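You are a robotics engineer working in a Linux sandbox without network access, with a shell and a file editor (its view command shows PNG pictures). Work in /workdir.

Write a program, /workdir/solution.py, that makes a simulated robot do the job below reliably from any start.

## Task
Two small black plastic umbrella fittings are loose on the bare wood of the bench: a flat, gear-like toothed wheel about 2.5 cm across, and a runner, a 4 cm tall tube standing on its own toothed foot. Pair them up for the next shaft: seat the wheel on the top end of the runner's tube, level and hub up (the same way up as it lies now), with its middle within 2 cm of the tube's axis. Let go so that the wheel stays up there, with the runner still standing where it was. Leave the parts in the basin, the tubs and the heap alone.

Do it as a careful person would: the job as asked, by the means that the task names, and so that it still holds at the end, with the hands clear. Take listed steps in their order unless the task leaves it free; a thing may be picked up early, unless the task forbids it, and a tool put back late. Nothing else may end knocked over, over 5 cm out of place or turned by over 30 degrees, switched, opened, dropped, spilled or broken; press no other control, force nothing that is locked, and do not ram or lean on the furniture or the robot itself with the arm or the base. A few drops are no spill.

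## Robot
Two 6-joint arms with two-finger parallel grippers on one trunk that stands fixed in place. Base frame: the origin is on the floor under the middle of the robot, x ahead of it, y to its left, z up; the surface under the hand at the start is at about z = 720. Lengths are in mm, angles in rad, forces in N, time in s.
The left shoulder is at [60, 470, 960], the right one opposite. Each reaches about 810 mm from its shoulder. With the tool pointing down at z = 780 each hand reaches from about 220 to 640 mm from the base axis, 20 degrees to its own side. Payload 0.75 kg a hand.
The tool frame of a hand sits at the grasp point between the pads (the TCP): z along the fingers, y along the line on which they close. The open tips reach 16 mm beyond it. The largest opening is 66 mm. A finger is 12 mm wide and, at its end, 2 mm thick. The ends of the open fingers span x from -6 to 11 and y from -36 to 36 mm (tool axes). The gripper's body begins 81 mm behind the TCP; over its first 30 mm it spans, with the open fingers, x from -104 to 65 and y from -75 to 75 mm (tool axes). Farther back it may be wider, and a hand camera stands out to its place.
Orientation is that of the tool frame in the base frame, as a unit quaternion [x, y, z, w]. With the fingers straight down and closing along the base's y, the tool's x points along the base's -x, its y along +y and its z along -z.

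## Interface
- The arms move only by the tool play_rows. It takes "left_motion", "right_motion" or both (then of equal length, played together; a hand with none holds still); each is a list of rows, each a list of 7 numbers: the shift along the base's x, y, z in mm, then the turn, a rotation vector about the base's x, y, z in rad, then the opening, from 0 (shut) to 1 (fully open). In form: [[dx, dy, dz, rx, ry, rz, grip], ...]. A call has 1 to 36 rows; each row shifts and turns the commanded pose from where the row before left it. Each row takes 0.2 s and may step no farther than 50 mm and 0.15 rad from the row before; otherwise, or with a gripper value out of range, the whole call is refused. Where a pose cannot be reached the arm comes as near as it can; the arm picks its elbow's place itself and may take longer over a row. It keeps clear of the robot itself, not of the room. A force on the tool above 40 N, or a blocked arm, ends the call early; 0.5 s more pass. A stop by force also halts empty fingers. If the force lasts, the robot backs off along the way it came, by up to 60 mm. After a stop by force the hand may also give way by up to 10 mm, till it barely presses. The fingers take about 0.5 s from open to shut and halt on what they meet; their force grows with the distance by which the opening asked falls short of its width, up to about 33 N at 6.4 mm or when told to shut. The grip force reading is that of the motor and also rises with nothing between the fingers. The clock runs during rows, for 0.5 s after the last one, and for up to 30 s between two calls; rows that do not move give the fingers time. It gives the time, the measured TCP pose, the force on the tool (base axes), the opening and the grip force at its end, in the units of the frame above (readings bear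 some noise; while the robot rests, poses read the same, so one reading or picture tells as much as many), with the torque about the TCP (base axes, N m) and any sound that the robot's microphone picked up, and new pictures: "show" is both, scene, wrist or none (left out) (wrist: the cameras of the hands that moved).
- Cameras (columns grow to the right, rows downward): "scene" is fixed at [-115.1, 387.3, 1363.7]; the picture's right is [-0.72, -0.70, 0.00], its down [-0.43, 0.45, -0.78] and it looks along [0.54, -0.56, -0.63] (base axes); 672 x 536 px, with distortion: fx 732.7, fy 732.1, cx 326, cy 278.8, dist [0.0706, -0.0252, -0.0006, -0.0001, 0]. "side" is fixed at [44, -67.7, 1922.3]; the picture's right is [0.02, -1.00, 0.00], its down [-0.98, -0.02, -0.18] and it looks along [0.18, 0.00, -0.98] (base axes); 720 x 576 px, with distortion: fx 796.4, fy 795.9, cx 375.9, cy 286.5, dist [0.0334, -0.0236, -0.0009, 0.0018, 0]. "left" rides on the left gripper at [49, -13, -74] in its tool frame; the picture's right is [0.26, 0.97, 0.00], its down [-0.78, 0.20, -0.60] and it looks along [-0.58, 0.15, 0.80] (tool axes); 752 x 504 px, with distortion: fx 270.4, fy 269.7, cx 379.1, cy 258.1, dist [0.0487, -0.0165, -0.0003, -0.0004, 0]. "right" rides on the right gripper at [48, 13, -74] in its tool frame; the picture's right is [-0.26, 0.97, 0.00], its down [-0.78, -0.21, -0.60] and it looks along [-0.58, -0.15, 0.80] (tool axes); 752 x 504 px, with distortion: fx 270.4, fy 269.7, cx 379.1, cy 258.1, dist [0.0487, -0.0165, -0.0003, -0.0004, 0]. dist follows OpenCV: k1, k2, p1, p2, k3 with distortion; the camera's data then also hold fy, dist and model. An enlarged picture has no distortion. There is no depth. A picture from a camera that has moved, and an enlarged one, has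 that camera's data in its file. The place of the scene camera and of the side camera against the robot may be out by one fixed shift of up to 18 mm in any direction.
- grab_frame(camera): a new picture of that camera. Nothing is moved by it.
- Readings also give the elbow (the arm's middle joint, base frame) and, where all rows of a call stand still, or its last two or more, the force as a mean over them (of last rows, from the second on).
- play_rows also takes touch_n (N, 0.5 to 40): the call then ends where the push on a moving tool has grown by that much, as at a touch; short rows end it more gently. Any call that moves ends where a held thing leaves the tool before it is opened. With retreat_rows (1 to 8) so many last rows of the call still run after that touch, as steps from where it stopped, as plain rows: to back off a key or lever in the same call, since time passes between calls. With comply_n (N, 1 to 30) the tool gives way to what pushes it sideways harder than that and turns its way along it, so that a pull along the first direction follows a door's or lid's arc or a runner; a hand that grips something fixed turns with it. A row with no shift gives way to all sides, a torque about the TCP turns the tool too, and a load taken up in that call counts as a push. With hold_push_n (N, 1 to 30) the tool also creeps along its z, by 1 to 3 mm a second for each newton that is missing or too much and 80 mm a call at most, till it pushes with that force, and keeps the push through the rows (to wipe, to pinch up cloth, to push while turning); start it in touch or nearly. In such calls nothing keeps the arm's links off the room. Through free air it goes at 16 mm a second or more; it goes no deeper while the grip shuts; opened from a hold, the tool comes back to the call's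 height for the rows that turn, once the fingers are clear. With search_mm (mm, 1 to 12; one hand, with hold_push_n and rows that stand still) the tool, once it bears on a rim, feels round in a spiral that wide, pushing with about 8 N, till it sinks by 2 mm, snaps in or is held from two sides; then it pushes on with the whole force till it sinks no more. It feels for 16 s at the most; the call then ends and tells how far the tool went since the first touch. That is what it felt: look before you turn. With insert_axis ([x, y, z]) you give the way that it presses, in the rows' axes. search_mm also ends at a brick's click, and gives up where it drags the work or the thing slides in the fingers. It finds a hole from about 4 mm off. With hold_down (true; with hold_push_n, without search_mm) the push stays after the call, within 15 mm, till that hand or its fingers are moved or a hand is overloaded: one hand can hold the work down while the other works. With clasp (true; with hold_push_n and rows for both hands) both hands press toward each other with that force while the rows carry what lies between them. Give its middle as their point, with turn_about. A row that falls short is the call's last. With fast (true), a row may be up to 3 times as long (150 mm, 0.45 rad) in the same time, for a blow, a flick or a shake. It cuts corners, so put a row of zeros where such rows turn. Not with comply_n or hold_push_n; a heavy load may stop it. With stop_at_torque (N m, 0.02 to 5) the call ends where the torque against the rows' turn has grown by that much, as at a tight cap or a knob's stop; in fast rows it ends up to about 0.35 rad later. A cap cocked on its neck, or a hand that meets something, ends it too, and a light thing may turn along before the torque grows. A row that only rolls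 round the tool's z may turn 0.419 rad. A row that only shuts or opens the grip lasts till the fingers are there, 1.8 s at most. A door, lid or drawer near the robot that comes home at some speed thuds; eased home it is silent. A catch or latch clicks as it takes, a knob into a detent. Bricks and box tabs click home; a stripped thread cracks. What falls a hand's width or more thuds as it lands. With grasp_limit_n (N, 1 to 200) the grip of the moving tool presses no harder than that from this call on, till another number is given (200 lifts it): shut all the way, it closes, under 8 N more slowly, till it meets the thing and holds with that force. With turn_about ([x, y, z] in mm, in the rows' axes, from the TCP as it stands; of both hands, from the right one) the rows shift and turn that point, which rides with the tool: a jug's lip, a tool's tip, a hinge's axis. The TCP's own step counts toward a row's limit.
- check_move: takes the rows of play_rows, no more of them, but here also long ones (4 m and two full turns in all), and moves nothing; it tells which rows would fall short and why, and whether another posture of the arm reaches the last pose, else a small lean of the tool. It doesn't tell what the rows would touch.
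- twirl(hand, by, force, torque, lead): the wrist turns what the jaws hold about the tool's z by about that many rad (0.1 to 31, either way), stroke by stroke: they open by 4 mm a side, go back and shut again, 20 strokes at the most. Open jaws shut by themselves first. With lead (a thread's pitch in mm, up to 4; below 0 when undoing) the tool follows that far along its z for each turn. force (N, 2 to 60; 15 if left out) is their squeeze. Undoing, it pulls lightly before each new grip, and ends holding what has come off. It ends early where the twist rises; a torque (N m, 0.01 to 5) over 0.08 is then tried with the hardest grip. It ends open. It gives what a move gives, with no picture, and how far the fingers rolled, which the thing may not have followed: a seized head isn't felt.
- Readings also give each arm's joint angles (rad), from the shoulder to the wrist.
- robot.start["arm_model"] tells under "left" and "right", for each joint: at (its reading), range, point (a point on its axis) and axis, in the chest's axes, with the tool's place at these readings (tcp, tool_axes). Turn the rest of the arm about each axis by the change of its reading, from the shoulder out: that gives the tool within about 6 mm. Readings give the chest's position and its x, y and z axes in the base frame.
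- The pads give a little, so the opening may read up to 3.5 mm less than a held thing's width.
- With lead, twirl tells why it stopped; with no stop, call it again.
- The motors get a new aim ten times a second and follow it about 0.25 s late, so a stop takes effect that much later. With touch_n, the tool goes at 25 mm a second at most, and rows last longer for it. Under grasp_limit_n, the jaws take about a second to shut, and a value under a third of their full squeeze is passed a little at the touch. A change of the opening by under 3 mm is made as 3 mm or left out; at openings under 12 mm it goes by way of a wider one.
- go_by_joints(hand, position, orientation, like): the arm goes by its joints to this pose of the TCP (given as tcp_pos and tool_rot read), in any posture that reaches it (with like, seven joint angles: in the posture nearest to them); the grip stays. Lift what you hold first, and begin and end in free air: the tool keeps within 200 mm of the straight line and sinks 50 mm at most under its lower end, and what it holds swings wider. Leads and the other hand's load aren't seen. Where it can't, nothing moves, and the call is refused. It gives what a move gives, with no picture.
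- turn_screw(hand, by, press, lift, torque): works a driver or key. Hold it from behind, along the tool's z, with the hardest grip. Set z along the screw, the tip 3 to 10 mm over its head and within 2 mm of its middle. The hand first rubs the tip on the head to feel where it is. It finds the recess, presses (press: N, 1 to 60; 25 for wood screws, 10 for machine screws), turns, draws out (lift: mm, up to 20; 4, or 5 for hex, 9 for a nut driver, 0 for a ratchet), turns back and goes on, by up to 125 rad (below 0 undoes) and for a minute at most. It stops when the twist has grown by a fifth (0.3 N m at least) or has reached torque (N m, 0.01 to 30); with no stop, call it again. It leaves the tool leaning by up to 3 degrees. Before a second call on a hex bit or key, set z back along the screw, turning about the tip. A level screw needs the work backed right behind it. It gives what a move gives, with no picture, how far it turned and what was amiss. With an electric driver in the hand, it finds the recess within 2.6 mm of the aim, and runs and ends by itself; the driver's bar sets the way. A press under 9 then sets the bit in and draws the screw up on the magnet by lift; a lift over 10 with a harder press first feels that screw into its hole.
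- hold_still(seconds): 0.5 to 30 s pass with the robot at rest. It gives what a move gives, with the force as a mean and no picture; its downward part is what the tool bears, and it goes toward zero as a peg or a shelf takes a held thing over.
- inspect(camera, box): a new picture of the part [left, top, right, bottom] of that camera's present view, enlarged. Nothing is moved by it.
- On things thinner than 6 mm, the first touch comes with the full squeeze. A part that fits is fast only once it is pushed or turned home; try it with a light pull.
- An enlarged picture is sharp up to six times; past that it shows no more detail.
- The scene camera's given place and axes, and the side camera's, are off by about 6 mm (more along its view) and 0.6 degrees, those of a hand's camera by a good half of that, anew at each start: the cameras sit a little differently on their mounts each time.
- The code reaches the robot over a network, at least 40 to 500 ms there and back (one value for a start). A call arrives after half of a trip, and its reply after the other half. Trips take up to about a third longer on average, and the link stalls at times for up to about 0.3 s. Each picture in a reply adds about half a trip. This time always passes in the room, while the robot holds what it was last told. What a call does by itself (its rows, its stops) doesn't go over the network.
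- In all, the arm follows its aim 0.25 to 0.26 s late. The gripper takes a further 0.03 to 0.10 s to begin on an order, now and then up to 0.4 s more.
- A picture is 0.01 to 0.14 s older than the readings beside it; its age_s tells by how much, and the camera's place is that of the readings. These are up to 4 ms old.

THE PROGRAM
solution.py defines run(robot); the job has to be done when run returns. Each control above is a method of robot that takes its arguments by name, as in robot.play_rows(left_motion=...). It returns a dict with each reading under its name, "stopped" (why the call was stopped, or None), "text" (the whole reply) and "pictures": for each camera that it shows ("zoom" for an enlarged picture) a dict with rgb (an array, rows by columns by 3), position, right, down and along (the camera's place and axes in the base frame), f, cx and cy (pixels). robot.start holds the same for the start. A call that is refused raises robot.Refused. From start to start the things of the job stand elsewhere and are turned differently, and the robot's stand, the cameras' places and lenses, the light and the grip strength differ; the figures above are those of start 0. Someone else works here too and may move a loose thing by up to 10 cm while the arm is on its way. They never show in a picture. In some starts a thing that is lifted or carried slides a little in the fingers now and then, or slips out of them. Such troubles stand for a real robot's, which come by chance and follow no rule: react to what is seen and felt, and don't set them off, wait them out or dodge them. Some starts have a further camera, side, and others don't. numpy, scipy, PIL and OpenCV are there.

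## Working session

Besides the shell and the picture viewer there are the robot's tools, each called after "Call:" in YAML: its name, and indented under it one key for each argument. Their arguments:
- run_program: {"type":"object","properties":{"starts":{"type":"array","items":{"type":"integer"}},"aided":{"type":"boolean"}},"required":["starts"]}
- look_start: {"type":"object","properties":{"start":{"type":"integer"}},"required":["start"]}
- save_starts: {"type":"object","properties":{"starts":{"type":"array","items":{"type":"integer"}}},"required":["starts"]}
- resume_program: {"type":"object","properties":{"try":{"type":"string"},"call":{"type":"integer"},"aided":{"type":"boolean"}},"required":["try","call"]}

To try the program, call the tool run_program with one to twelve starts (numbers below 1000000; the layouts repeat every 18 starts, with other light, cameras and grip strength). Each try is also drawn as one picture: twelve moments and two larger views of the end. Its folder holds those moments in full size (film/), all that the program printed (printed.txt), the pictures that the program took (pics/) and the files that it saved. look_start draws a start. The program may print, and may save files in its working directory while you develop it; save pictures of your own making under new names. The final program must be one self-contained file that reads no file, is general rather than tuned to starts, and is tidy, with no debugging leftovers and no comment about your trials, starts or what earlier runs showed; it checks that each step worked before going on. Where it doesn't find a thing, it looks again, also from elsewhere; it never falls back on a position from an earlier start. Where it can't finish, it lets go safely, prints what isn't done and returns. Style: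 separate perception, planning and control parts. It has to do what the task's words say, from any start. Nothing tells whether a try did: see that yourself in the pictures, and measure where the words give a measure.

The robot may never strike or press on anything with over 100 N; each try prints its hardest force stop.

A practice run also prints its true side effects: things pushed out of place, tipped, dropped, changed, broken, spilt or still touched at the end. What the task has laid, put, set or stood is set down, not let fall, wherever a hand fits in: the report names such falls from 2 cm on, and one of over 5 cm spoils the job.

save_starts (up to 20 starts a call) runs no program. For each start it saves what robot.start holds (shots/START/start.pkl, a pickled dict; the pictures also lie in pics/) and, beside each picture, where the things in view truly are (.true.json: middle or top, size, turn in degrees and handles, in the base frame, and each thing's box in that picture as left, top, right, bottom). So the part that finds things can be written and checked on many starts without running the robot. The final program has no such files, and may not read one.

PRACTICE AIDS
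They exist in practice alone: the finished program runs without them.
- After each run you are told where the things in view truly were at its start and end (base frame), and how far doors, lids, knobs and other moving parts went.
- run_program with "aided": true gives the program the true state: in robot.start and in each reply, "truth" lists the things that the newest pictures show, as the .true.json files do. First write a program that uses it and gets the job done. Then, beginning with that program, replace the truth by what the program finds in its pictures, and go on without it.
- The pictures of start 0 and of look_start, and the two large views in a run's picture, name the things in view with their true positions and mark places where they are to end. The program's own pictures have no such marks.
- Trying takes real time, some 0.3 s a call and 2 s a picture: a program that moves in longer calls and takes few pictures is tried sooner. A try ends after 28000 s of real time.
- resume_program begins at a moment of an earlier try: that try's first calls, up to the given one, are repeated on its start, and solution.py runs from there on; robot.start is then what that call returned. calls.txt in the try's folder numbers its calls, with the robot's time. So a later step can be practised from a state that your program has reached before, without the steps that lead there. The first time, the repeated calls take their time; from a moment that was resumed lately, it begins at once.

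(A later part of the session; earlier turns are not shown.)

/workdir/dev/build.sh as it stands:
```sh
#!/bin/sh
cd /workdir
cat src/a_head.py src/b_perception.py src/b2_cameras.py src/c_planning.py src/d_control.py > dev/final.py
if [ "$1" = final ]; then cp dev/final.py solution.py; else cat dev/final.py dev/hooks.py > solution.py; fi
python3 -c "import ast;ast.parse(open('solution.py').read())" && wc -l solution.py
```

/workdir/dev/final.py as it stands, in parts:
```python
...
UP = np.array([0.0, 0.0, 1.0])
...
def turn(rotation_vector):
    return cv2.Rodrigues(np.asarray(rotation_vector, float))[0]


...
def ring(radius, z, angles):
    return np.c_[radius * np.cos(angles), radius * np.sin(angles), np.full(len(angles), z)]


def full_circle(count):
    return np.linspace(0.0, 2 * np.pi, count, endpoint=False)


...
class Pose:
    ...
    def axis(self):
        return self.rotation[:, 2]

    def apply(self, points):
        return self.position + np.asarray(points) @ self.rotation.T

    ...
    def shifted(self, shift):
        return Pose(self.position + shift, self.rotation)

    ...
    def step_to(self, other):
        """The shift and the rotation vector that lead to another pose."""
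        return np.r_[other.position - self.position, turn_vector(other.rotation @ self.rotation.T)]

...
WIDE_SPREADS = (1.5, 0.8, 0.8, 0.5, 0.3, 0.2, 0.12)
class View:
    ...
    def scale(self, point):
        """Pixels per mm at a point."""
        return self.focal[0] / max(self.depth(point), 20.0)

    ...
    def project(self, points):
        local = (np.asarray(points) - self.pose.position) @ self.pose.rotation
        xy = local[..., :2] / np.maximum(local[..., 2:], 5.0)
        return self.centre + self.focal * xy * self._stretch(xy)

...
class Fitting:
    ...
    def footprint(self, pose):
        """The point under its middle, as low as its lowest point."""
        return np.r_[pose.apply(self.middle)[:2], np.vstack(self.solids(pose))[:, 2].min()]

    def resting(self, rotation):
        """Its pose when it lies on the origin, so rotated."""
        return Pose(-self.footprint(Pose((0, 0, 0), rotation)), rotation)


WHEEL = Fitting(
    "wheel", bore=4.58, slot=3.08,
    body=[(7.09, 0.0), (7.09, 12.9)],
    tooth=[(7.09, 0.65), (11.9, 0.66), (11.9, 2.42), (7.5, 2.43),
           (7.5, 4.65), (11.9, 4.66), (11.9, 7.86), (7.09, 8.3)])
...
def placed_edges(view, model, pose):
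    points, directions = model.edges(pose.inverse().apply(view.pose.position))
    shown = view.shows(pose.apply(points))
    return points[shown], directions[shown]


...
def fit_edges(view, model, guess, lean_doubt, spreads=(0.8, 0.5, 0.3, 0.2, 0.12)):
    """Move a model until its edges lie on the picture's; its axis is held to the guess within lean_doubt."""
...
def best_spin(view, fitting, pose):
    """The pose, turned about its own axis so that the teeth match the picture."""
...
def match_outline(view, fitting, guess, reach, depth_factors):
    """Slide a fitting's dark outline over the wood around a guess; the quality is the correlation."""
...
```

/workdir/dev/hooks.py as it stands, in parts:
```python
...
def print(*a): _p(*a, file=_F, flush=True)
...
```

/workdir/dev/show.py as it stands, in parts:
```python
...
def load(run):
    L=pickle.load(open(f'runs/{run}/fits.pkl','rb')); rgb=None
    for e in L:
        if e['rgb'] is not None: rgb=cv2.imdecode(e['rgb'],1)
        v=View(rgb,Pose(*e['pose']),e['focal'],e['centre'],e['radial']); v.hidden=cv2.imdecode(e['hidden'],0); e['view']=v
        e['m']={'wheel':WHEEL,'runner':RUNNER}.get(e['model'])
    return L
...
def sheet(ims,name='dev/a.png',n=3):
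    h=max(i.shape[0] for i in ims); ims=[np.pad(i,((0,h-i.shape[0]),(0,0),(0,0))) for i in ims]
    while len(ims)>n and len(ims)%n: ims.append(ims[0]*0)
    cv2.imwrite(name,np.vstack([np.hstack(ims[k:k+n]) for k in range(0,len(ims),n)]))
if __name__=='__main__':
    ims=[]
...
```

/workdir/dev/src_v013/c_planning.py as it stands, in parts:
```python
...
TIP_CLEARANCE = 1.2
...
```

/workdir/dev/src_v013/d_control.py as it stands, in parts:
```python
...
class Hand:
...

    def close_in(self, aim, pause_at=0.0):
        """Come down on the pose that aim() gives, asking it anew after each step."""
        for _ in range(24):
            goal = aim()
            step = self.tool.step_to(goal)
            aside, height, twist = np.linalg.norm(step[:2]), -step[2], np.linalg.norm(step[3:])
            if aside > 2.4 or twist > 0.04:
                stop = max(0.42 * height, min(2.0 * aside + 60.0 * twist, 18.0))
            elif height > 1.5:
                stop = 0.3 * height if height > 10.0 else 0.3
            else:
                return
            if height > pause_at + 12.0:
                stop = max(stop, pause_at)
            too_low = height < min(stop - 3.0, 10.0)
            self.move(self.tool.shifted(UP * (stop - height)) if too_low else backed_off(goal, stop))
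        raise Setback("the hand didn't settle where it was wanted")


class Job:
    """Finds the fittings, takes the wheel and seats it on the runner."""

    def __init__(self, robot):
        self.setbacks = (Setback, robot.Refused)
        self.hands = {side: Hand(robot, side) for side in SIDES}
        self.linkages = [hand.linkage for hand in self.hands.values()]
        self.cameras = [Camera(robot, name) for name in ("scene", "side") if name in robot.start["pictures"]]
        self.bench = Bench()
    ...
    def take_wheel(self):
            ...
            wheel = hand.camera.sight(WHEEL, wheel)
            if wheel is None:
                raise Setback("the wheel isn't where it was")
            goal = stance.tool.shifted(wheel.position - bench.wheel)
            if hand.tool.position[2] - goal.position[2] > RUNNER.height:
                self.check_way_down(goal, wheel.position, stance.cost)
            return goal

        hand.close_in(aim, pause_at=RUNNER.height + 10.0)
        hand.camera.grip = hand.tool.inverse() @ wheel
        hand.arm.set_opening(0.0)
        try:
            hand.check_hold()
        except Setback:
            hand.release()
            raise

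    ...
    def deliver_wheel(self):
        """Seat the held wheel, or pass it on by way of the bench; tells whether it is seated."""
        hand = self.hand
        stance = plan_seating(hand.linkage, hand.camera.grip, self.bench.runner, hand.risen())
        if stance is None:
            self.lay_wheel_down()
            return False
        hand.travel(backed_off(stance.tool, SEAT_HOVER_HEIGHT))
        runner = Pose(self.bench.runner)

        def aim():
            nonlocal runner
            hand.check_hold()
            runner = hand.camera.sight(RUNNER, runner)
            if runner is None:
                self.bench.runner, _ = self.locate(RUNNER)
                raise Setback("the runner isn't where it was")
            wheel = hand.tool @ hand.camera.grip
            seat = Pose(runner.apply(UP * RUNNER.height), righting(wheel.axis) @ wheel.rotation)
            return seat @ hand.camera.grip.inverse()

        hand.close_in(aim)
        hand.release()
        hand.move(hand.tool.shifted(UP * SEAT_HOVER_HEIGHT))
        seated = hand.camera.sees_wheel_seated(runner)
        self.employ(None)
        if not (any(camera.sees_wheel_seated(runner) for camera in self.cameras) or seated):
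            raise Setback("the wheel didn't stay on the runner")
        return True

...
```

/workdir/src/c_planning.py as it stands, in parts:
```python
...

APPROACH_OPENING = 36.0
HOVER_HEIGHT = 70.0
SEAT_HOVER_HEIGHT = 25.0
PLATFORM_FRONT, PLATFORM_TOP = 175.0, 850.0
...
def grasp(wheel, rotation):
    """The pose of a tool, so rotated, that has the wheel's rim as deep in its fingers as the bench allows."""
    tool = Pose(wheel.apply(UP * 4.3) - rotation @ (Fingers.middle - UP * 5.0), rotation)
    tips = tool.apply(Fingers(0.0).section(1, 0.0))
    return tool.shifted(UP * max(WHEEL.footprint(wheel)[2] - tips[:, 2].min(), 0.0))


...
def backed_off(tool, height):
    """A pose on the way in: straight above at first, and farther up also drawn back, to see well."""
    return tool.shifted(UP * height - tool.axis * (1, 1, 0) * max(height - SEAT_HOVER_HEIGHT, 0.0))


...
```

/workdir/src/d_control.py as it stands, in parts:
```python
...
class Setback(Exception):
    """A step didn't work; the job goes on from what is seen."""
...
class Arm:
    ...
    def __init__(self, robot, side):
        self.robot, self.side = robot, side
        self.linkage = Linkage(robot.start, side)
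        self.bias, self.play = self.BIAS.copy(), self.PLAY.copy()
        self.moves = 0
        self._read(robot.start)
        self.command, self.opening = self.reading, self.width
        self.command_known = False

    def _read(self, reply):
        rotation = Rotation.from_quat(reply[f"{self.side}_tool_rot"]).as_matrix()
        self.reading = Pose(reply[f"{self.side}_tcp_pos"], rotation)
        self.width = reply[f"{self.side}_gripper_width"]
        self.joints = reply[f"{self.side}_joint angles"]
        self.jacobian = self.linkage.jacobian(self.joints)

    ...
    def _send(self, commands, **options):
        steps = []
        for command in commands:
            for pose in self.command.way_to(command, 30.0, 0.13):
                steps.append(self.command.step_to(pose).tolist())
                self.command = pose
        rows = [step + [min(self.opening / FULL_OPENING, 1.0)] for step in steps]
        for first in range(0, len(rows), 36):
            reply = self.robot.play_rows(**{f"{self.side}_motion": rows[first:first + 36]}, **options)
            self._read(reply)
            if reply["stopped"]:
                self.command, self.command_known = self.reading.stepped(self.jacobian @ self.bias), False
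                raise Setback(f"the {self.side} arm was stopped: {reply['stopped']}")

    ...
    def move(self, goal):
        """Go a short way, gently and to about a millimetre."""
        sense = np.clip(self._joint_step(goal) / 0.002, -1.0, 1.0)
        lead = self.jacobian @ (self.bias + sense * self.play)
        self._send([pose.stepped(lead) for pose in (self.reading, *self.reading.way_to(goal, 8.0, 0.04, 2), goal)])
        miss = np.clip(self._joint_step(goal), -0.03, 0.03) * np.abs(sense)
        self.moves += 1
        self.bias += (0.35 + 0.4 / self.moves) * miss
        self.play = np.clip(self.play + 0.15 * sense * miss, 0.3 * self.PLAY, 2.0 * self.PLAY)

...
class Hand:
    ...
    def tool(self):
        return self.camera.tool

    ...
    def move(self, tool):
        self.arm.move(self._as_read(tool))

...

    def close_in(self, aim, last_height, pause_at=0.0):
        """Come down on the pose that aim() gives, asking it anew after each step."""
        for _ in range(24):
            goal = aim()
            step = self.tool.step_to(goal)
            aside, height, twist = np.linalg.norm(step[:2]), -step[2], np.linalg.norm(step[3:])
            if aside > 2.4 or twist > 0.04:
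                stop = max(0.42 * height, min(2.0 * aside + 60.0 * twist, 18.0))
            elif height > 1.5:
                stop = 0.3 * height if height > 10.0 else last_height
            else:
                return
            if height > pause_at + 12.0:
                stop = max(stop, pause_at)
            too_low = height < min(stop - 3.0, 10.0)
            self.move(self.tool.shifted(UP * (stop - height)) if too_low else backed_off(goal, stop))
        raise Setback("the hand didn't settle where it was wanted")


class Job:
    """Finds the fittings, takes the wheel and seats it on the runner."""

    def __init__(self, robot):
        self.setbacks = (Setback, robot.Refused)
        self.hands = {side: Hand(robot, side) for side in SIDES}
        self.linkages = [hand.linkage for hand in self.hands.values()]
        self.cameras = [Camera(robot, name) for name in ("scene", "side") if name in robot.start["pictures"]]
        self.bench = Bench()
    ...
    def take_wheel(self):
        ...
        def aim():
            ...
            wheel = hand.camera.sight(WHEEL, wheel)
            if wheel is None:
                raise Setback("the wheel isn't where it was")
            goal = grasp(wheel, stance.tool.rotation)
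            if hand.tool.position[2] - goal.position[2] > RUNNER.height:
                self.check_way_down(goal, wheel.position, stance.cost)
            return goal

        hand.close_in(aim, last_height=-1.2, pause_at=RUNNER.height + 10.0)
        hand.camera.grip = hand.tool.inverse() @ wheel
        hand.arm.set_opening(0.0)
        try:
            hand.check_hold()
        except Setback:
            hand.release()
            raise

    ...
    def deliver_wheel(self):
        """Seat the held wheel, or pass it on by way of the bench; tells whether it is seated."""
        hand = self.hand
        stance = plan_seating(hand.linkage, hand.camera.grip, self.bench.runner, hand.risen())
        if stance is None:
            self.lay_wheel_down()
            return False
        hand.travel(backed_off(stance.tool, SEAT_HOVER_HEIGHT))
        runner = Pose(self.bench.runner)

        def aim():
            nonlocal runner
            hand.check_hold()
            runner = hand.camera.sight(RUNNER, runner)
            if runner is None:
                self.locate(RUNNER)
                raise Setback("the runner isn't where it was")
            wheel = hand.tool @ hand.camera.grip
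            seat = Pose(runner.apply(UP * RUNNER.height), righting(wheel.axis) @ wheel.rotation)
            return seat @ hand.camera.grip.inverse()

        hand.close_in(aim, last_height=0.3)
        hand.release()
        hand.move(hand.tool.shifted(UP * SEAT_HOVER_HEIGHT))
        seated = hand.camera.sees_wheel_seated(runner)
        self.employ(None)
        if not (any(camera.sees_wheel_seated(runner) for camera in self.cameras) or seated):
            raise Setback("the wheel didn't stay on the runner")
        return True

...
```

View /workdir/runs/015_start31/film.png

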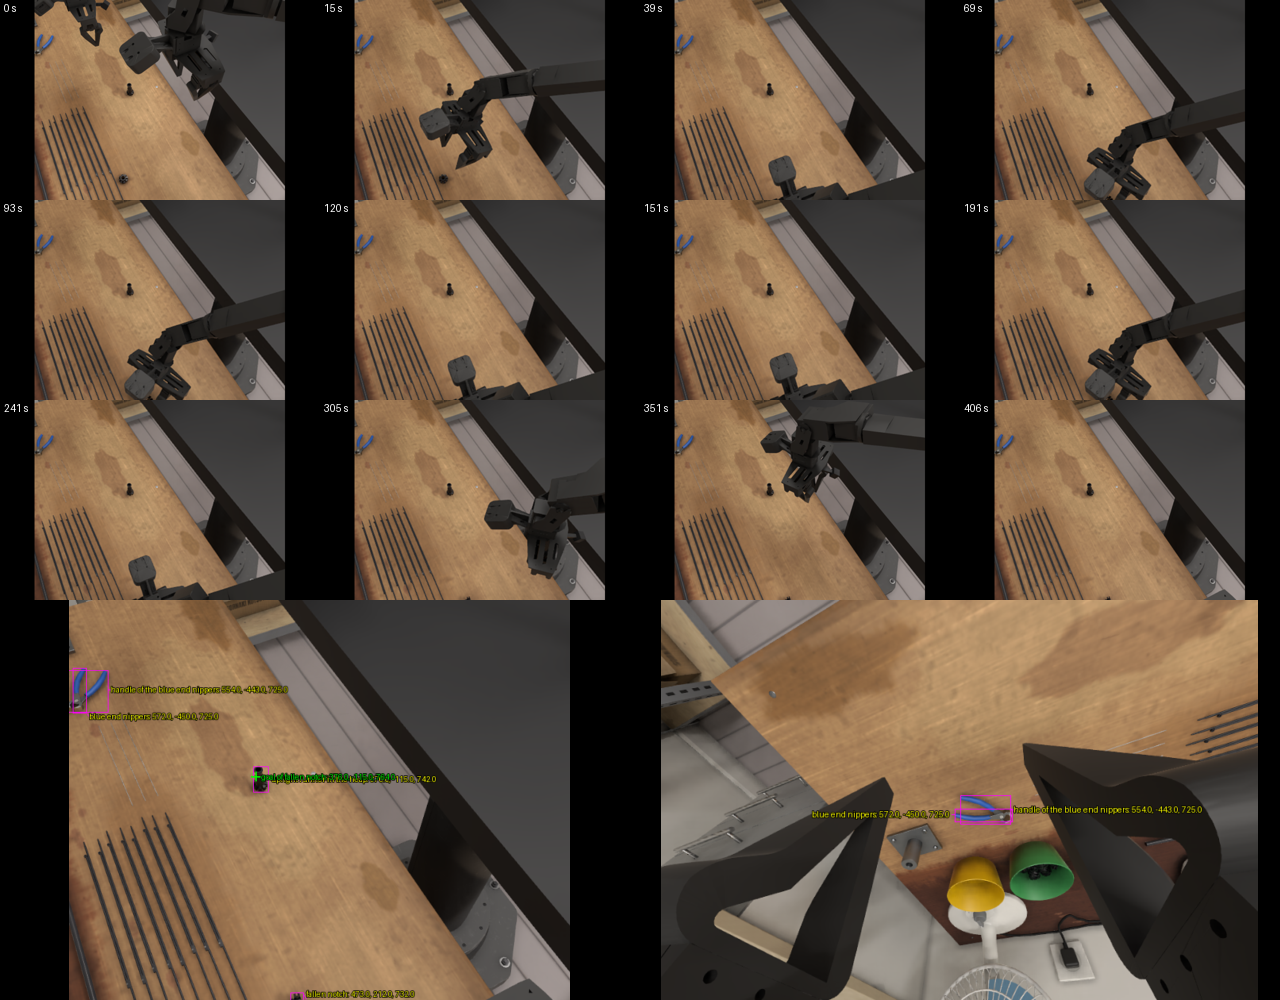

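```bash
cd /workdir && sed -n 283,352p runs/015_start31/log.txt | sed 's/ | j .*//' | cut -c1-140
```

```text
plan left tilt 30 cost 0.6 swivel -60 [471.9 203.9 716.3] lean 0 lt 30 [ 363.7 -136.6  720. ] clutter 0
 sweep left to [473.2 229.2 804.1] n 3 miss [-4.9  1.1  6.7] [0.9 2.1 0.2]
 grip call 260 t 255.1 [(36.1, 0.1), (66.0, 0.2)]
  [140] fit_e wheel q 0.51 at [473.5 204.4 717.6] d [1.6 0.5 1.3] lean 0.3 px/mm 10.2 0.1s
 move [  6.2  -9.4 -21.9] [-0.6 -2.1 -0.2] -> miss [-11.   -3.8 -25.5] [ 1.5  1.9 -1.2]
  [141] fit_e wheel q 0.50 at [473.  204.7 718.5] d [-0.5  0.7  0.8] lean 0.2 px/mm 10.7 0.1s
 move [ 9.7 -9.5 -9.2] [-1.7 -1.9  1.3] -> miss [ -5.9  -0.7 -15.5] [ 0.7  0.9 -0.7]
  [142] fit_e wheel q 0.11 at [484.5 173.6 695.4] d [ 11.5 -31.3 -23.1] lean 0.8 px/mm 7.9 0.1s
  [143] find_ wheel q 0.13 at [481.5 208.2 725. ] d [8.5 3.4 6.5] lean 0.7 px/mm 11.5 0.2s
  [144] find_ wheel q 0.27 at [486.4 170.8 708.9] d [ 13.4 -34.1  -9.6] lean 4.6 px/mm 3.2 0.3s
Trying again: the wheel isn't where it was.
 move [ 0.   0.  66.7] [0. 0. 0.] -> miss [-5.5 -0.3 -3.9] [ 0.3  0.3 -0.8]
  [145] find_ runner q 0.18 at [485.3 183.3 667.3] d [ 10.2 -22.9 -52.7] lean 1.4 px/mm 3.3 0.3s
  [146] find_ wheel q 0.21 at [475.8 199.4 712. ] d [ 0.7 -6.9 -8. ] lean 0.9 px/mm 4.1 0.2s
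  [147] _ff wheel q 0.00 at [475.1 206.3 720. ] d [0. 0. 0.] lean 0.0 px/mm 4.4 3.2s
  [148] find_ runner q 0.11 at [324.7 175.8 769.3] d [84.6 25.4 49.3] lean 0.8 px/mm 5.8 0.3s
  [149] find_ wheel q 0.08 at [269.6 170.3 734.9] d [29.6 19.9 14.9] lean 1.0 px/mm 5.2 0.2s
  [150] _ff wheel q 0.00 at [240.  150.4 720. ] d [0. 0. 0.] lean 0.0 px/mm 4.5 1.6s
  [151] find_ runner q 0.53 at [ 364.2 -135.1  722.2] d [0.5 3.1 2.2] lean 0.4 px/mm 4.9 0.3s
  [152] find_ wheel q 0.11 at [383.6 -85.3 792.5] d [19.9 52.9 72.5] lean 0.0 px/mm 5.5 0.2s
  [153] _ff wheel q 0.00 at [ 363.7 -138.2  720. ] d [0. 0. 0.] lean 0.0 px/mm 4.9 2.5s
  [154] find_ runner q 0.51 at [ 381.1 -113.4  708.3] d [  0.7  -0.9 -11.7] lean 0.2 px/mm 3.8 0.3s
  [155] find_ wheel q 0.07 at [ 355.3 -106.2  876.7] d [-25.2   6.2 156.7] lean 0.0 px/mm 4.4 0.2s
  [156] _ff wheel q 0.00 at [ 380.4 -112.5  720. ] d [0. 0. 0.] lean 0.0 px/mm 3.8 0.9s
  [157] find_ runner q 0.22 at [593.7 307.3 286.9] d [ 112.1   89.3 -433.1] lean 1.1 px/mm 2.8 0.3s
  [158] find_ wheel q 0.20 at [542.  269.  484.7] d [  60.4   51.  -235.3] lean 0.2 px/mm 3.2 0.2s
  [159] _ff wheel q 0.00 at [481.6 218.1 720. ] d [0. 0. 0.] lean 0.0 px/mm 3.8 3.5s
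  [160] find_ runner q 0.06 at [ 421.3 -382.5  975.1] d [-109.8   83.9  255.1] lean 0.2 px/mm 4.8 0.3s
  [161] find_ wheel q 0.15 at [ 683.6 -650.   217.3] d [ 152.4 -183.6 -502.7] lean 0.6 px/mm 2.7 0.2s
  [162] _ff wheel q 0.00 at [ 531.2 -466.4  720. ] d [0. 0. 0.] lean 0.0 px/mm 3.8 3.0s
 sweep left to [380. 420. 940.] n 21 miss [-3.6 -0.6 12.1] [ 0.2  2.4 -0.3]
  [163] find_ runner q 0.53 at [ 364.2 -135.2  722.1] d [0.5 3.  2.1] lean 0.4 px/mm 4.9 0.3s
  [164] find_ wheel q 0.14 at [383.4 -86.6 790.7] d [19.7 51.6 70.7] lean 0.0 px/mm 5.4 0.2s
  [165] _ff wheel q 0.00 at [ 363.7 -138.2  720. ] d [0. 0. 0.] lean 0.0 px/mm 4.9 2.5s
  [166] find_ runner q 0.51 at [ 380.9 -113.3  709.2] d [  0.5  -0.9 -10.8] lean 0.2 px/mm 3.8 0.3s
  [167] find_ wheel q 0.08 at [ 360.3 -108.   843.4] d [-20.1   4.5 123.4] lean 0.0 px/mm 4.3 0.2s
  [168] _ff wheel q 0.00 at [ 380.4 -112.5  720. ] d [0. 0. 0.] lean 0.0 px/mm 3.8 0.9s
  [169] find_ runner q 0.21 at [560.7 282.1 407.9] d [  79.1   64.  -312.1] lean 0.3 px/mm 3.0 0.4s
  [170] find_ wheel q 0.20 at [547.7 273.5 463.5] d [  66.1   55.4 -256.5] lean 0.2 px/mm 3.1 0.2s
  [171] _ff wheel q 0.00 at [481.6 218.1 720. ] d [0. 0. 0.] lean 0.0 px/mm 3.8 3.6s
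  [172] find_ runner q 0.06 at [ 422.4 -383.1  972. ] d [-108.8   83.3  252. ] lean 0.1 px/mm 4.8 0.3s
  [173] find_ wheel q 0.16 at [ 690.1 -657.8  196.1] d [ 158.9 -191.4 -523.9] lean 0.6 px/mm 2.7 0.2s
  [174] _ff wheel q 0.00 at [ 531.2 -466.4  720. ] d [0. 0. 0.] lean 0.0 px/mm 3.8 3.1s
  [175] find_ runner q 0.11 at [ 377.2 -382.8  972. ] d [-58.4  92.3 252. ] lean 0.3 px/mm 4.9 0.3s
  [176] find_ wheel q 0.11 at [ 387.3 -398.3  930.7] d [-48.3  76.8 210.7] lean 0.2 px/mm 4.7 0.2s
  [177] _ff wheel q 0.00 at [ 435.6 -475.1  720. ] d [0. 0. 0.] lean 0.0 px/mm 3.9 1.7s
 sweep left to [320. 230. 870.] n 11 miss [-4.4  4.5 21.6] [0.9 0.8 0.4]
  [178] find_ runner q 0.14 at [486.1 208.4 712.3] d [ 4.9 -0.5 -7.7] lean 2.1 px/mm 4.5 0.3s
  [179] find_ wheel q 0.28 at [483.5 209.8 716.9] d [ 2.3  0.9 -3.1] lean 3.1 px/mm 4.6 0.2s
  [180] _ff wheel q 0.00 at [481.1 208.9 720. ] d [0. 0. 0.] lean 0.0 px/mm 4.7 3.2s
  [181] find_ runner q 0.21 at [363.2 517.9 635.1] d [ 22.9  62.9 -84.9] lean 2.6 px/mm 3.8 0.3s
  [182] find_ wheel q 0.30 at [346.  472.9 699.9] d [  5.7  17.9 -20.1] lean 2.0 px/mm 4.7 0.2s
  [183] _ff wheel q 0.00 at [340.3 455.  720. ] d [0. 0. 0.] lean 0.0 px/mm 5.1 2.7s
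  [184] find_ runner q 0.54 at [ 364.2 -135.1  722.1] d [0.5 3.1 2.1] lean 0.4 px/mm 4.9 0.3s
  [185] find_ wheel q 0.09 at [383.5 -87.2 790.4] d [19.8 51.  70.4] lean 0.0 px/mm 5.4 0.2s
  [186] _ff wheel q 0.00 at [ 363.7 -138.2  720. ] d [0. 0. 0.] lean 0.0 px/mm 4.9 2.4s
  [187] find_ runner q 0.52 at [ 381.  -113.4  708.8] d [  0.6  -0.9 -11.2] lean 0.2 px/mm 3.8 0.3s
  [188] find_ wheel q 0.07 at [ 354.7 -105.9  874.9] d [-25.7   6.6 154.9] lean 0.0 px/mm 4.4 0.2s
  [189] _ff wheel q 0.00 at [ 380.4 -112.5  720. ] d [0. 0. 0.] lean 0.0 px/mm 3.8 0.8s
  [190] find_ runner q 0.14 at [306.7 350.2 695.9] d [ -1.2   5.2 -24.1] lean 0.3 px/mm 3.8 0.3s
  [191] find_ wheel q 0.15 at [291.6 305.8 842.4] d [-16.4 -39.2 122.4] lean 0.2 px/mm 4.3 0.2s
  [192] _ff wheel q 0.00 at [308. 345. 720.] d [0. 0. 0.] lean 0.0 px/mm 3.9 3.1s
  [193] find_ runner q 0.05 at [ 418.9 -379.5  983.3] d [-112.3   86.9  263.3] lean 0.2 px/mm 4.9 0.3s
  [194] find_ wheel q 0.15 at [ 690.3 -658.   195.6] d [ 159.1 -191.6 -524.4] lean 0.7 px/mm 2.7 0.2s
  [195] _ff wheel q 0.00 at [ 531.2 -466.4  720. ] d [0. 0. 0.] lean 0.0 px/mm 3.8 2.8s
  [196] find_ runner q 0.11 at [ 376.6 -381.4  975.9] d [-59.   93.7 255.9] lean 0.2 px/mm 4.9 0.3s
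  [197] find_ wheel q 0.11 at [ 386.2 -396.2  936.3] d [-49.4  78.9 216.3] lean 0.2 px/mm 4.7 0.2s
  [198] _ff wheel q 0.00 at [ 435.6 -475.1  720. ] d [0. 0. 0.] lean 0.0 px/mm 3.9 1.6s
 sweep left to [440. 150. 870.] n 9 miss [-2.8  1.5 19.2] [ 0.7  0.9 -0.1]
  [199] find_ runner q 0.13 at [483.6 213.9 684.9] d [  9.4   5.8 -35.1] lean 0.5 px/mm 4.5 0.3s
```

```bash
cd /workdir && python3 dev/show.py 015_start31 146 158 179 200 262 && cat dev/t_fall.py | head -40
```

```text
import time
exec(open('dev/show.py').read().split("if __name__")[0])
L=load('013_start39'); ims=[]
for k in range(14,43):
    e=L[k]; v=e['view']; place=np.array(e['guess'][0]); t=time.time()
    r=find_fitting(v,RUNNER,Pose(place),30.0,e['args'][1])
    if r.quality>GOOD_FIT: v.hide(RUNNER.solids(r.pose))
    f=find_fallen_wheel(v,place,25.0)
    print(k,place,'runner %.2f'%r.quality,r.pose.position,'wheel %.2f'%f.quality,f.pose.apply(WHEEL.middle),np.round(f.pose.axis,2).tolist(),'%.0f'%np.degrees(lean(f.pose.axis)),'%.1fs'%(time.time()-t))
    if k in (14,16,18,19,20,21,30,32,39): ims.append(draw(v,WHEEL,f.pose,None,f'{k} {f.quality:.2f}'))
sheet(ims)
```

View /workdir/dev/a.png

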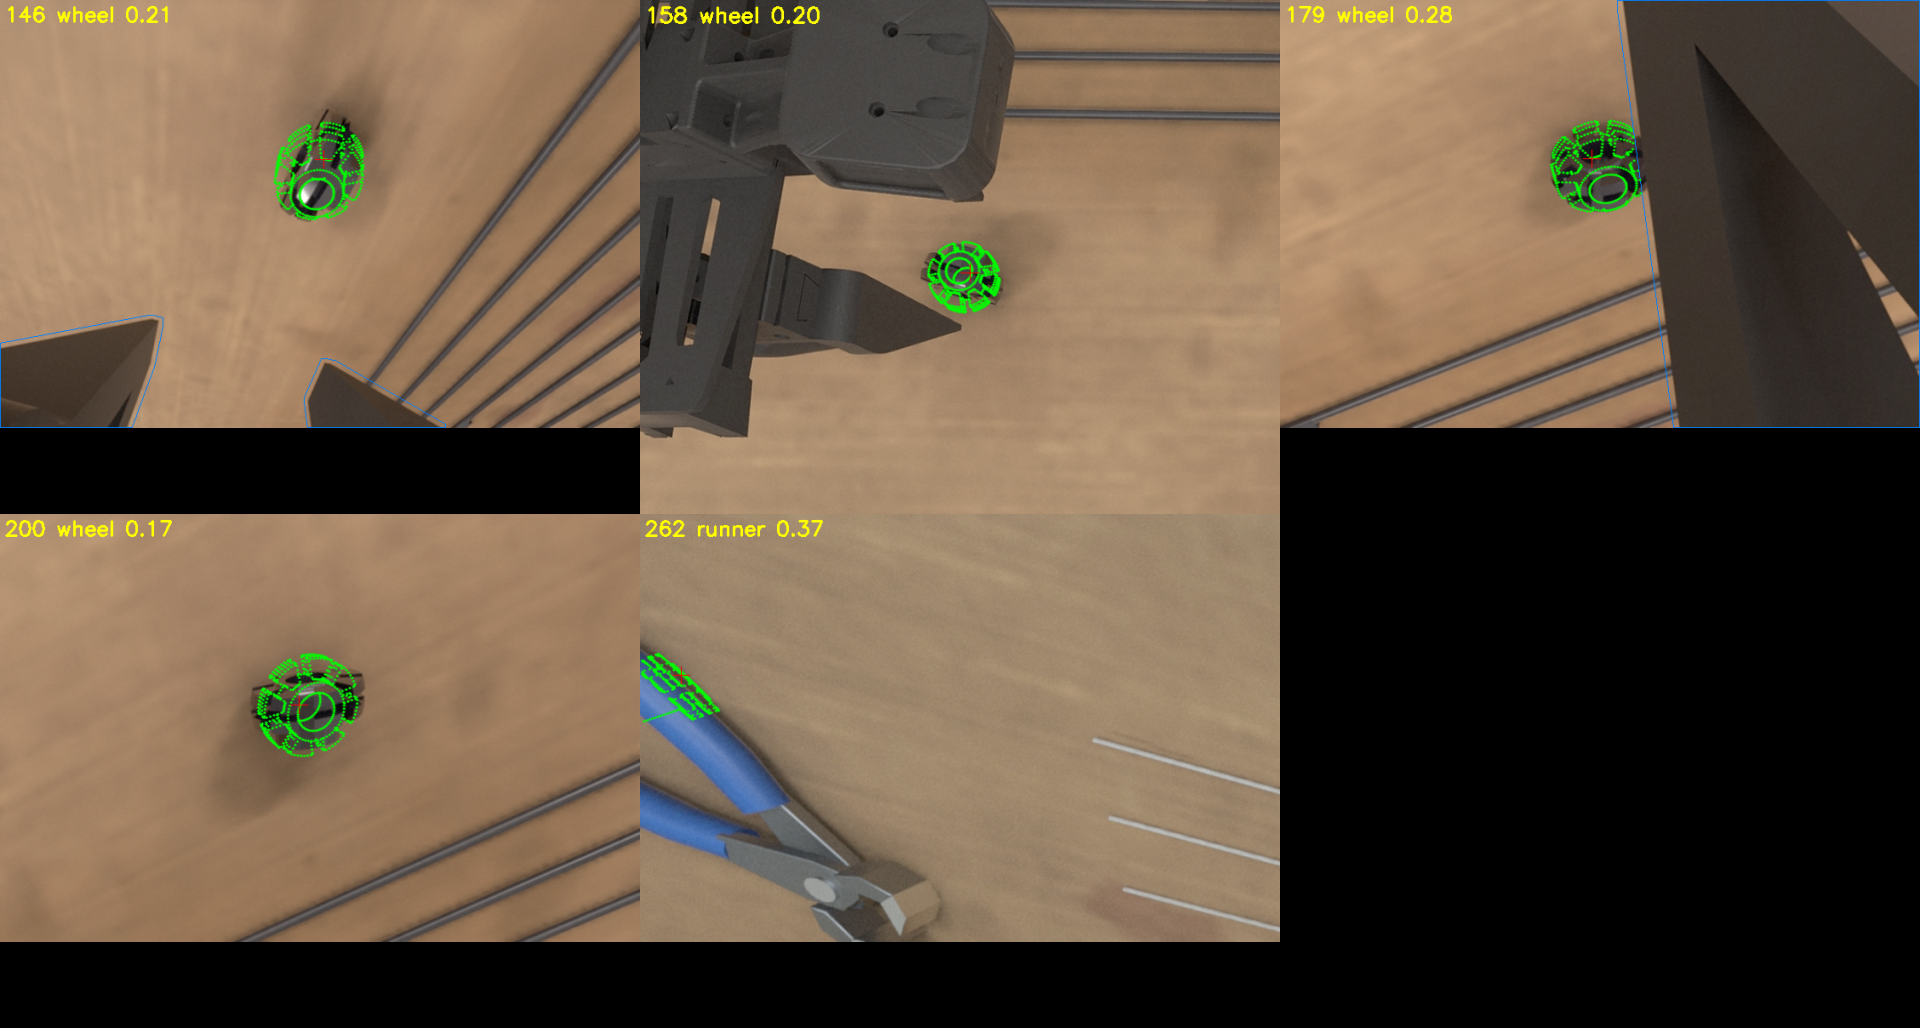

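```bash
cd /workdir && cat > dev/t_edge.py <<'E'
import time
exec(open('dev/show.py').read().split("if __name__")[0])
L=load('015_start31'); ims=[]
def crop(v,m,pose,label):
    im=(255*(v.rgb[:,:,::-1]/255.)**0.6).astype(np.uint8); c=v.project(pose.apply(m.middle)); s=v.scale(pose.position); h=int(18*s); Z=320/(2*h)
    M=np.array([[Z,0,160-Z*c[0]],[0,Z,160-Z*c[1]]]); a=cv2.warpAffine(im,M,(320,320),flags=cv2.INTER_CUBIC); b=a.copy()
    for p in v.project(pose.apply(placed_edges(v,m,pose)[0])): cv2.circle(b,tuple(np.round((M@np.r_[p,1])*16).astype(int).tolist()),14,(0,255,0),-1,cv2.LINE_AA,4)
    cv2.putText(b,label,(5,20),0,0.6,(0,255,255),2); return np.hstack([a,b])
if __name__=='__main__':
  for k in (147,159,171,180,201):
    e=L[k]; v=e['view']; place=np.array(e['guess'][0]); fits=[]
    for ax in ring(np.pi/2,0,full_circle(24)):
        r=match_outline(v,WHEEL,WHEEL.resting(turn(ax)).shifted(place),25.0,(1.0,))
        f=fit_edges(v,WHEEL,best_spin(v,WHEEL,r.pose),0.5,WIDE_SPREADS[:3])
        g=fit_edges(v,WHEEL,best_spin(v,WHEEL,f.pose),0.5,WIDE_SPREADS[1:])
        fits.append((g.quality,r.quality,f.quality,np.degrees(np.arctan2(r.pose.axis[1],r.pose.axis[0])),g.pose))
    fits.sort(key=lambda t:-t[0]); print(k, 'best rough %.2f'%max(t[1] for t in fits))
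    for t in fits[:5]: print('  q %.2f rough %.2f mid %.2f az0 %.0f'%t[:4], t[4].apply(WHEEL.middle), np.round(t[4].axis,2).tolist())
    ims.append(crop(v,WHEEL,fits[0][4],f'{k} {fits[0][0]:.2f}'))
  sheet(ims)
E
python3 dev/t_edge.py
```

```text
147 best rough 0.83
  q 0.32 rough 0.83 mid 0.44 az0 -15 [473.9 210.8 731.5] [0.98, -0.2, 0.06]
  q 0.29 rough 0.77 mid 0.35 az0 165 [478.8 187.4 694. ] [-0.97, 0.24, 0.01]
  q 0.29 rough 0.66 mid 0.34 az0 90 [483.7 178.2 681.6] [-0.22, 0.86, 0.45]
  q 0.28 rough 0.80 mid 0.40 az0 -0 [473.9 212.1 733.9] [0.97, -0.08, 0.21]
  q 0.28 rough 0.77 mid 0.37 az0 -30 [476.5 201.5 719.9] [0.95, -0.3, -0.0]
159 best rough 0.87
  q 0.29 rough 0.83 mid 0.35 az0 -30 [470.1 209.8 767. ] [0.92, -0.32, 0.21]
  q 0.29 rough 0.72 mid 0.34 az0 15 [476.3 214.5 743.7] [0.92, -0.33, 0.23]
  q 0.29 rough 0.80 mid 0.38 az0 -0 [476.5 214.7 743. ] [0.92, -0.33, 0.23]
  q 0.28 rough 0.73 mid 0.33 az0 -45 [461.8 202.8 796. ] [0.91, -0.35, 0.2]
  q 0.28 rough 0.87 mid 0.36 az0 -15 [451.4 194.6 833.9] [0.92, -0.35, 0.19]
171 best rough 0.86
  q 0.30 rough 0.86 mid 0.36 az0 -15 [471.1 210.5 762.9] [0.92, -0.33, 0.22]
  q 0.30 rough 0.83 mid 0.36 az0 -30 [471.2 210.6 762.8] [0.92, -0.33, 0.22]
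  q 0.29 rough 0.80 mid 0.39 az0 -0 [469.6 209.4 768.8] [0.93, -0.31, 0.21]
  q 0.28 rough 0.75 mid 0.35 az0 15 [468.5 208.6 772.6] [0.93, -0.3, 0.21]
  q 0.28 rough 0.73 mid 0.34 az0 -45 [440.3 187.6 876.7] [0.93, -0.33, 0.18]
180 best rough 0.91
  q 0.39 rough 0.90 mid 0.48 az0 -0 [480.4 210.4 727.1] [0.96, -0.27, 0.02]
  q 0.39 rough 0.91 mid 0.47 az0 -15 [480.4 210.4 727.1] [0.96, -0.27, 0.02]
  q 0.39 rough 0.90 mid 0.46 az0 -30 [480.4 210.4 727.1] [0.96, -0.27, 0.02]
  q 0.38 rough 0.87 mid 0.36 az0 -45 [480.4 210.3 727. ] [0.96, -0.27, 0.01]
  q 0.35 rough 0.89 mid 0.38 az0 180 [478.3 211.1 724.5] [-0.97, 0.26, -0.03]
201 best rough 0.84
  q 0.28 rough 0.79 mid 0.41 az0 -0 [471.2 207.  733.3] [0.95, -0.29, 0.13]
  q 0.27 rough 0.75 mid 0.34 az0 15 [482.7 213.1 704.5] [0.98, -0.18, 0.09]
  q 0.26 rough 0.78 mid 0.30 az0 180 [486.9 215.9 681.2] [-0.95, 0.23, -0.22]
  q 0.24 rough 0.77 mid 0.31 az0 150 [479.8 213.4 705.3] [-0.89, 0.41, -0.22]
  q 0.23 rough 0.84 mid 0.38 az0 -15 [464.6 202.5 753.1] [0.89, -0.3, 0.33]
```

View /workdir/dev/a.png

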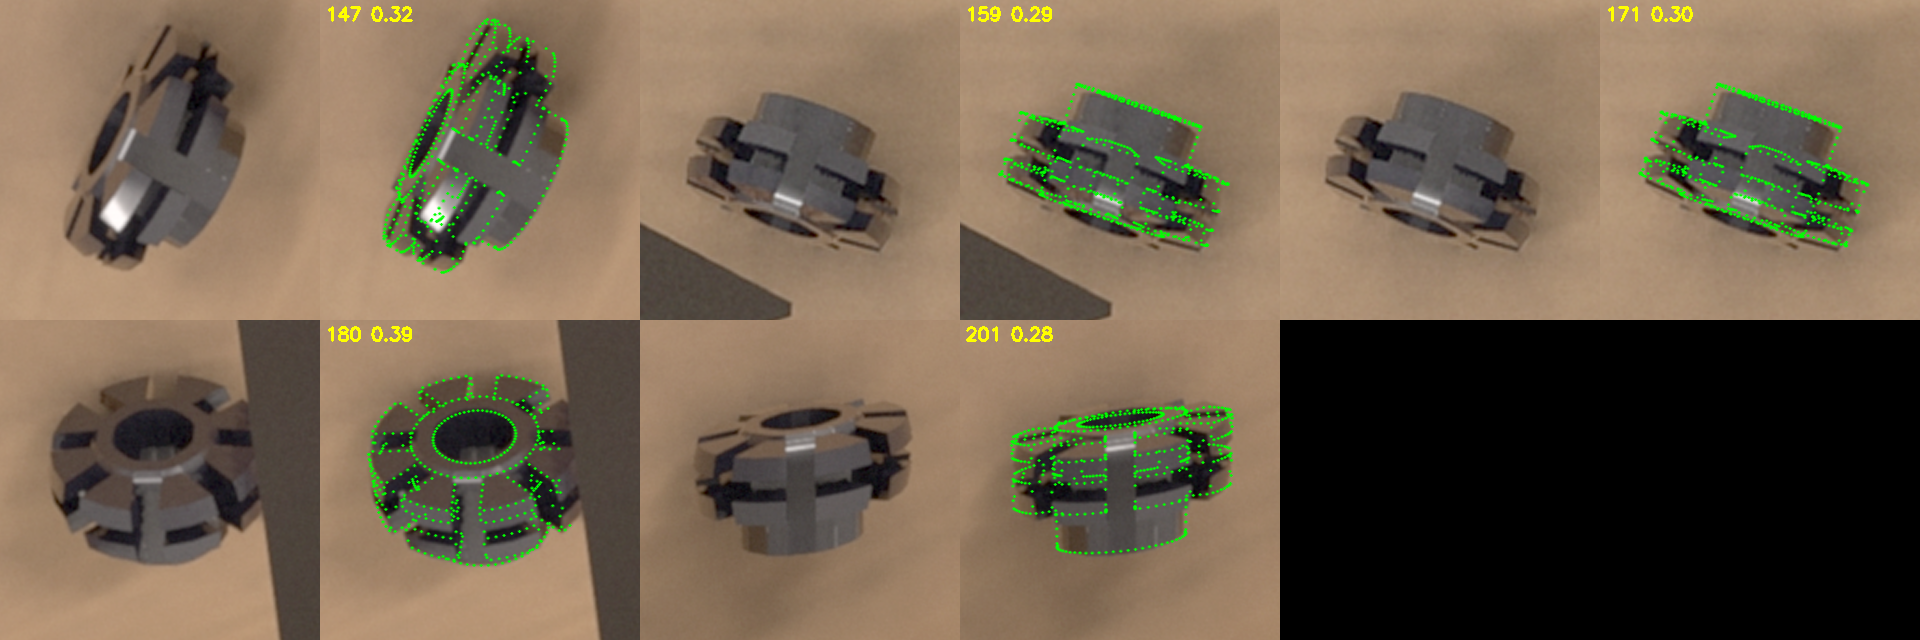

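```bash
cd /workdir && python3 - <<'E'
import re
p='src/d_control.py'; s=open(p).read()
old=s[s.index('    def close_in('):s.index('class Job:')]
new='''    def close_in(self, aim, pause_at=0.0):
        """Come down on the pose that aim() gives, asking it anew after each step.

        Touching may stop the hand just short of it, so each further landing may end a little higher.
        """
        landings = 0
        for _ in range(20):
            goal = aim()
            step = self.tool.step_to(goal)
            aside, height, twist = np.linalg.norm(step[:2]), -step[2], np.linalg.norm(step[3:])
            if aside > 2.4 or twist > 0.04:
                stop = max(0.42 * height, min(2.0 * aside + 60.0 * twist, 18.0))
            elif height > 10.0:
                stop = 0.3 * height
            elif height > 1.3 * max(landings, 1):
                stop, landings = 0.3, landings + 1
            else:
                return
            if height > pause_at + 12.0:
                stop = max(stop, pause_at)
            too_low = height < min(stop - 3.0, 10.0)
            self.move(self.tool.shifted(UP * (stop - height)) if too_low else backed_off(goal, stop))
        self.arm.forget_friction()
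        raise Setback("the hand didn't settle where it was wanted")


'''
s=s.replace(old,new)
s=s.replace("hand.close_in(aim, last_height=-1.2, pause_at","hand.close_in(aim, pause_at").replace("hand.close_in(aim, last_height=0.3)","hand.close_in(aim)")
s=s.replace('''        self.bias, self.play = self.BIAS.copy(), self.PLAY.copy()
        self.moves = 0
        self._read(robot.start)
        self.command, self.opening = self.reading, self.width
        self.command_known = False
''','''        self._read(robot.start)
        self.command, self.opening = self.reading, self.width
        self.command_known = False
        self.forget_friction()

    def forget_friction(self):
        """What is learned while something is in the way doesn't hold in free air."""
        self.bias, self.play, self.moves = self.BIAS, self.PLAY, 0
''')
s=s.replace('''            if reply["stopped"]:
                self.command,''','''            if reply["stopped"]:
                self.forget_friction()
                self.command,''')
s=s.replace("self.bias += (0.35 + 0.4 / self.moves) * miss","self.bias = self.bias + (0.35 + 0.4 / self.moves) * miss")
open(p,'w').write(s)
p='src/c_planning.py'; s=open(p).read()
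s=s.replace("APPROACH_OPENING = 36.0\n","APPROACH_OPENING = 36.0\nTIP_CLEARANCE = 1.1\n")
s=s.replace("max(WHEEL.footprint(wheel)[2] - tips[:, 2].min(), 0.0)","max(WHEEL.footprint(wheel)[2] + TIP_CLEARANCE - tips[:, 2].min(), 0.0)")
open(p,'w').write(s)
E
grep -n "nominal_grip" -A4 src/c_planning.py | head -8; dev/build.sh
```

```text
86:def nominal_grip(tilt):
87-    """The wheel's pose in the tool's frame, with its rim between the fingertips and level at this tilt."""
88-    rotation = tool_rotation(0.0, tilt).T
89-    return Pose(Fingers.middle - UP * 5.0 - rotation @ (UP * 4.3), rotation)
90-
--
227:        grip = nominal_grip(np.radians(degrees))
228-        place = np.array([400.0, 200.0 * SIDES[linkage.side], BENCH_Z])
1451 solution.py
```

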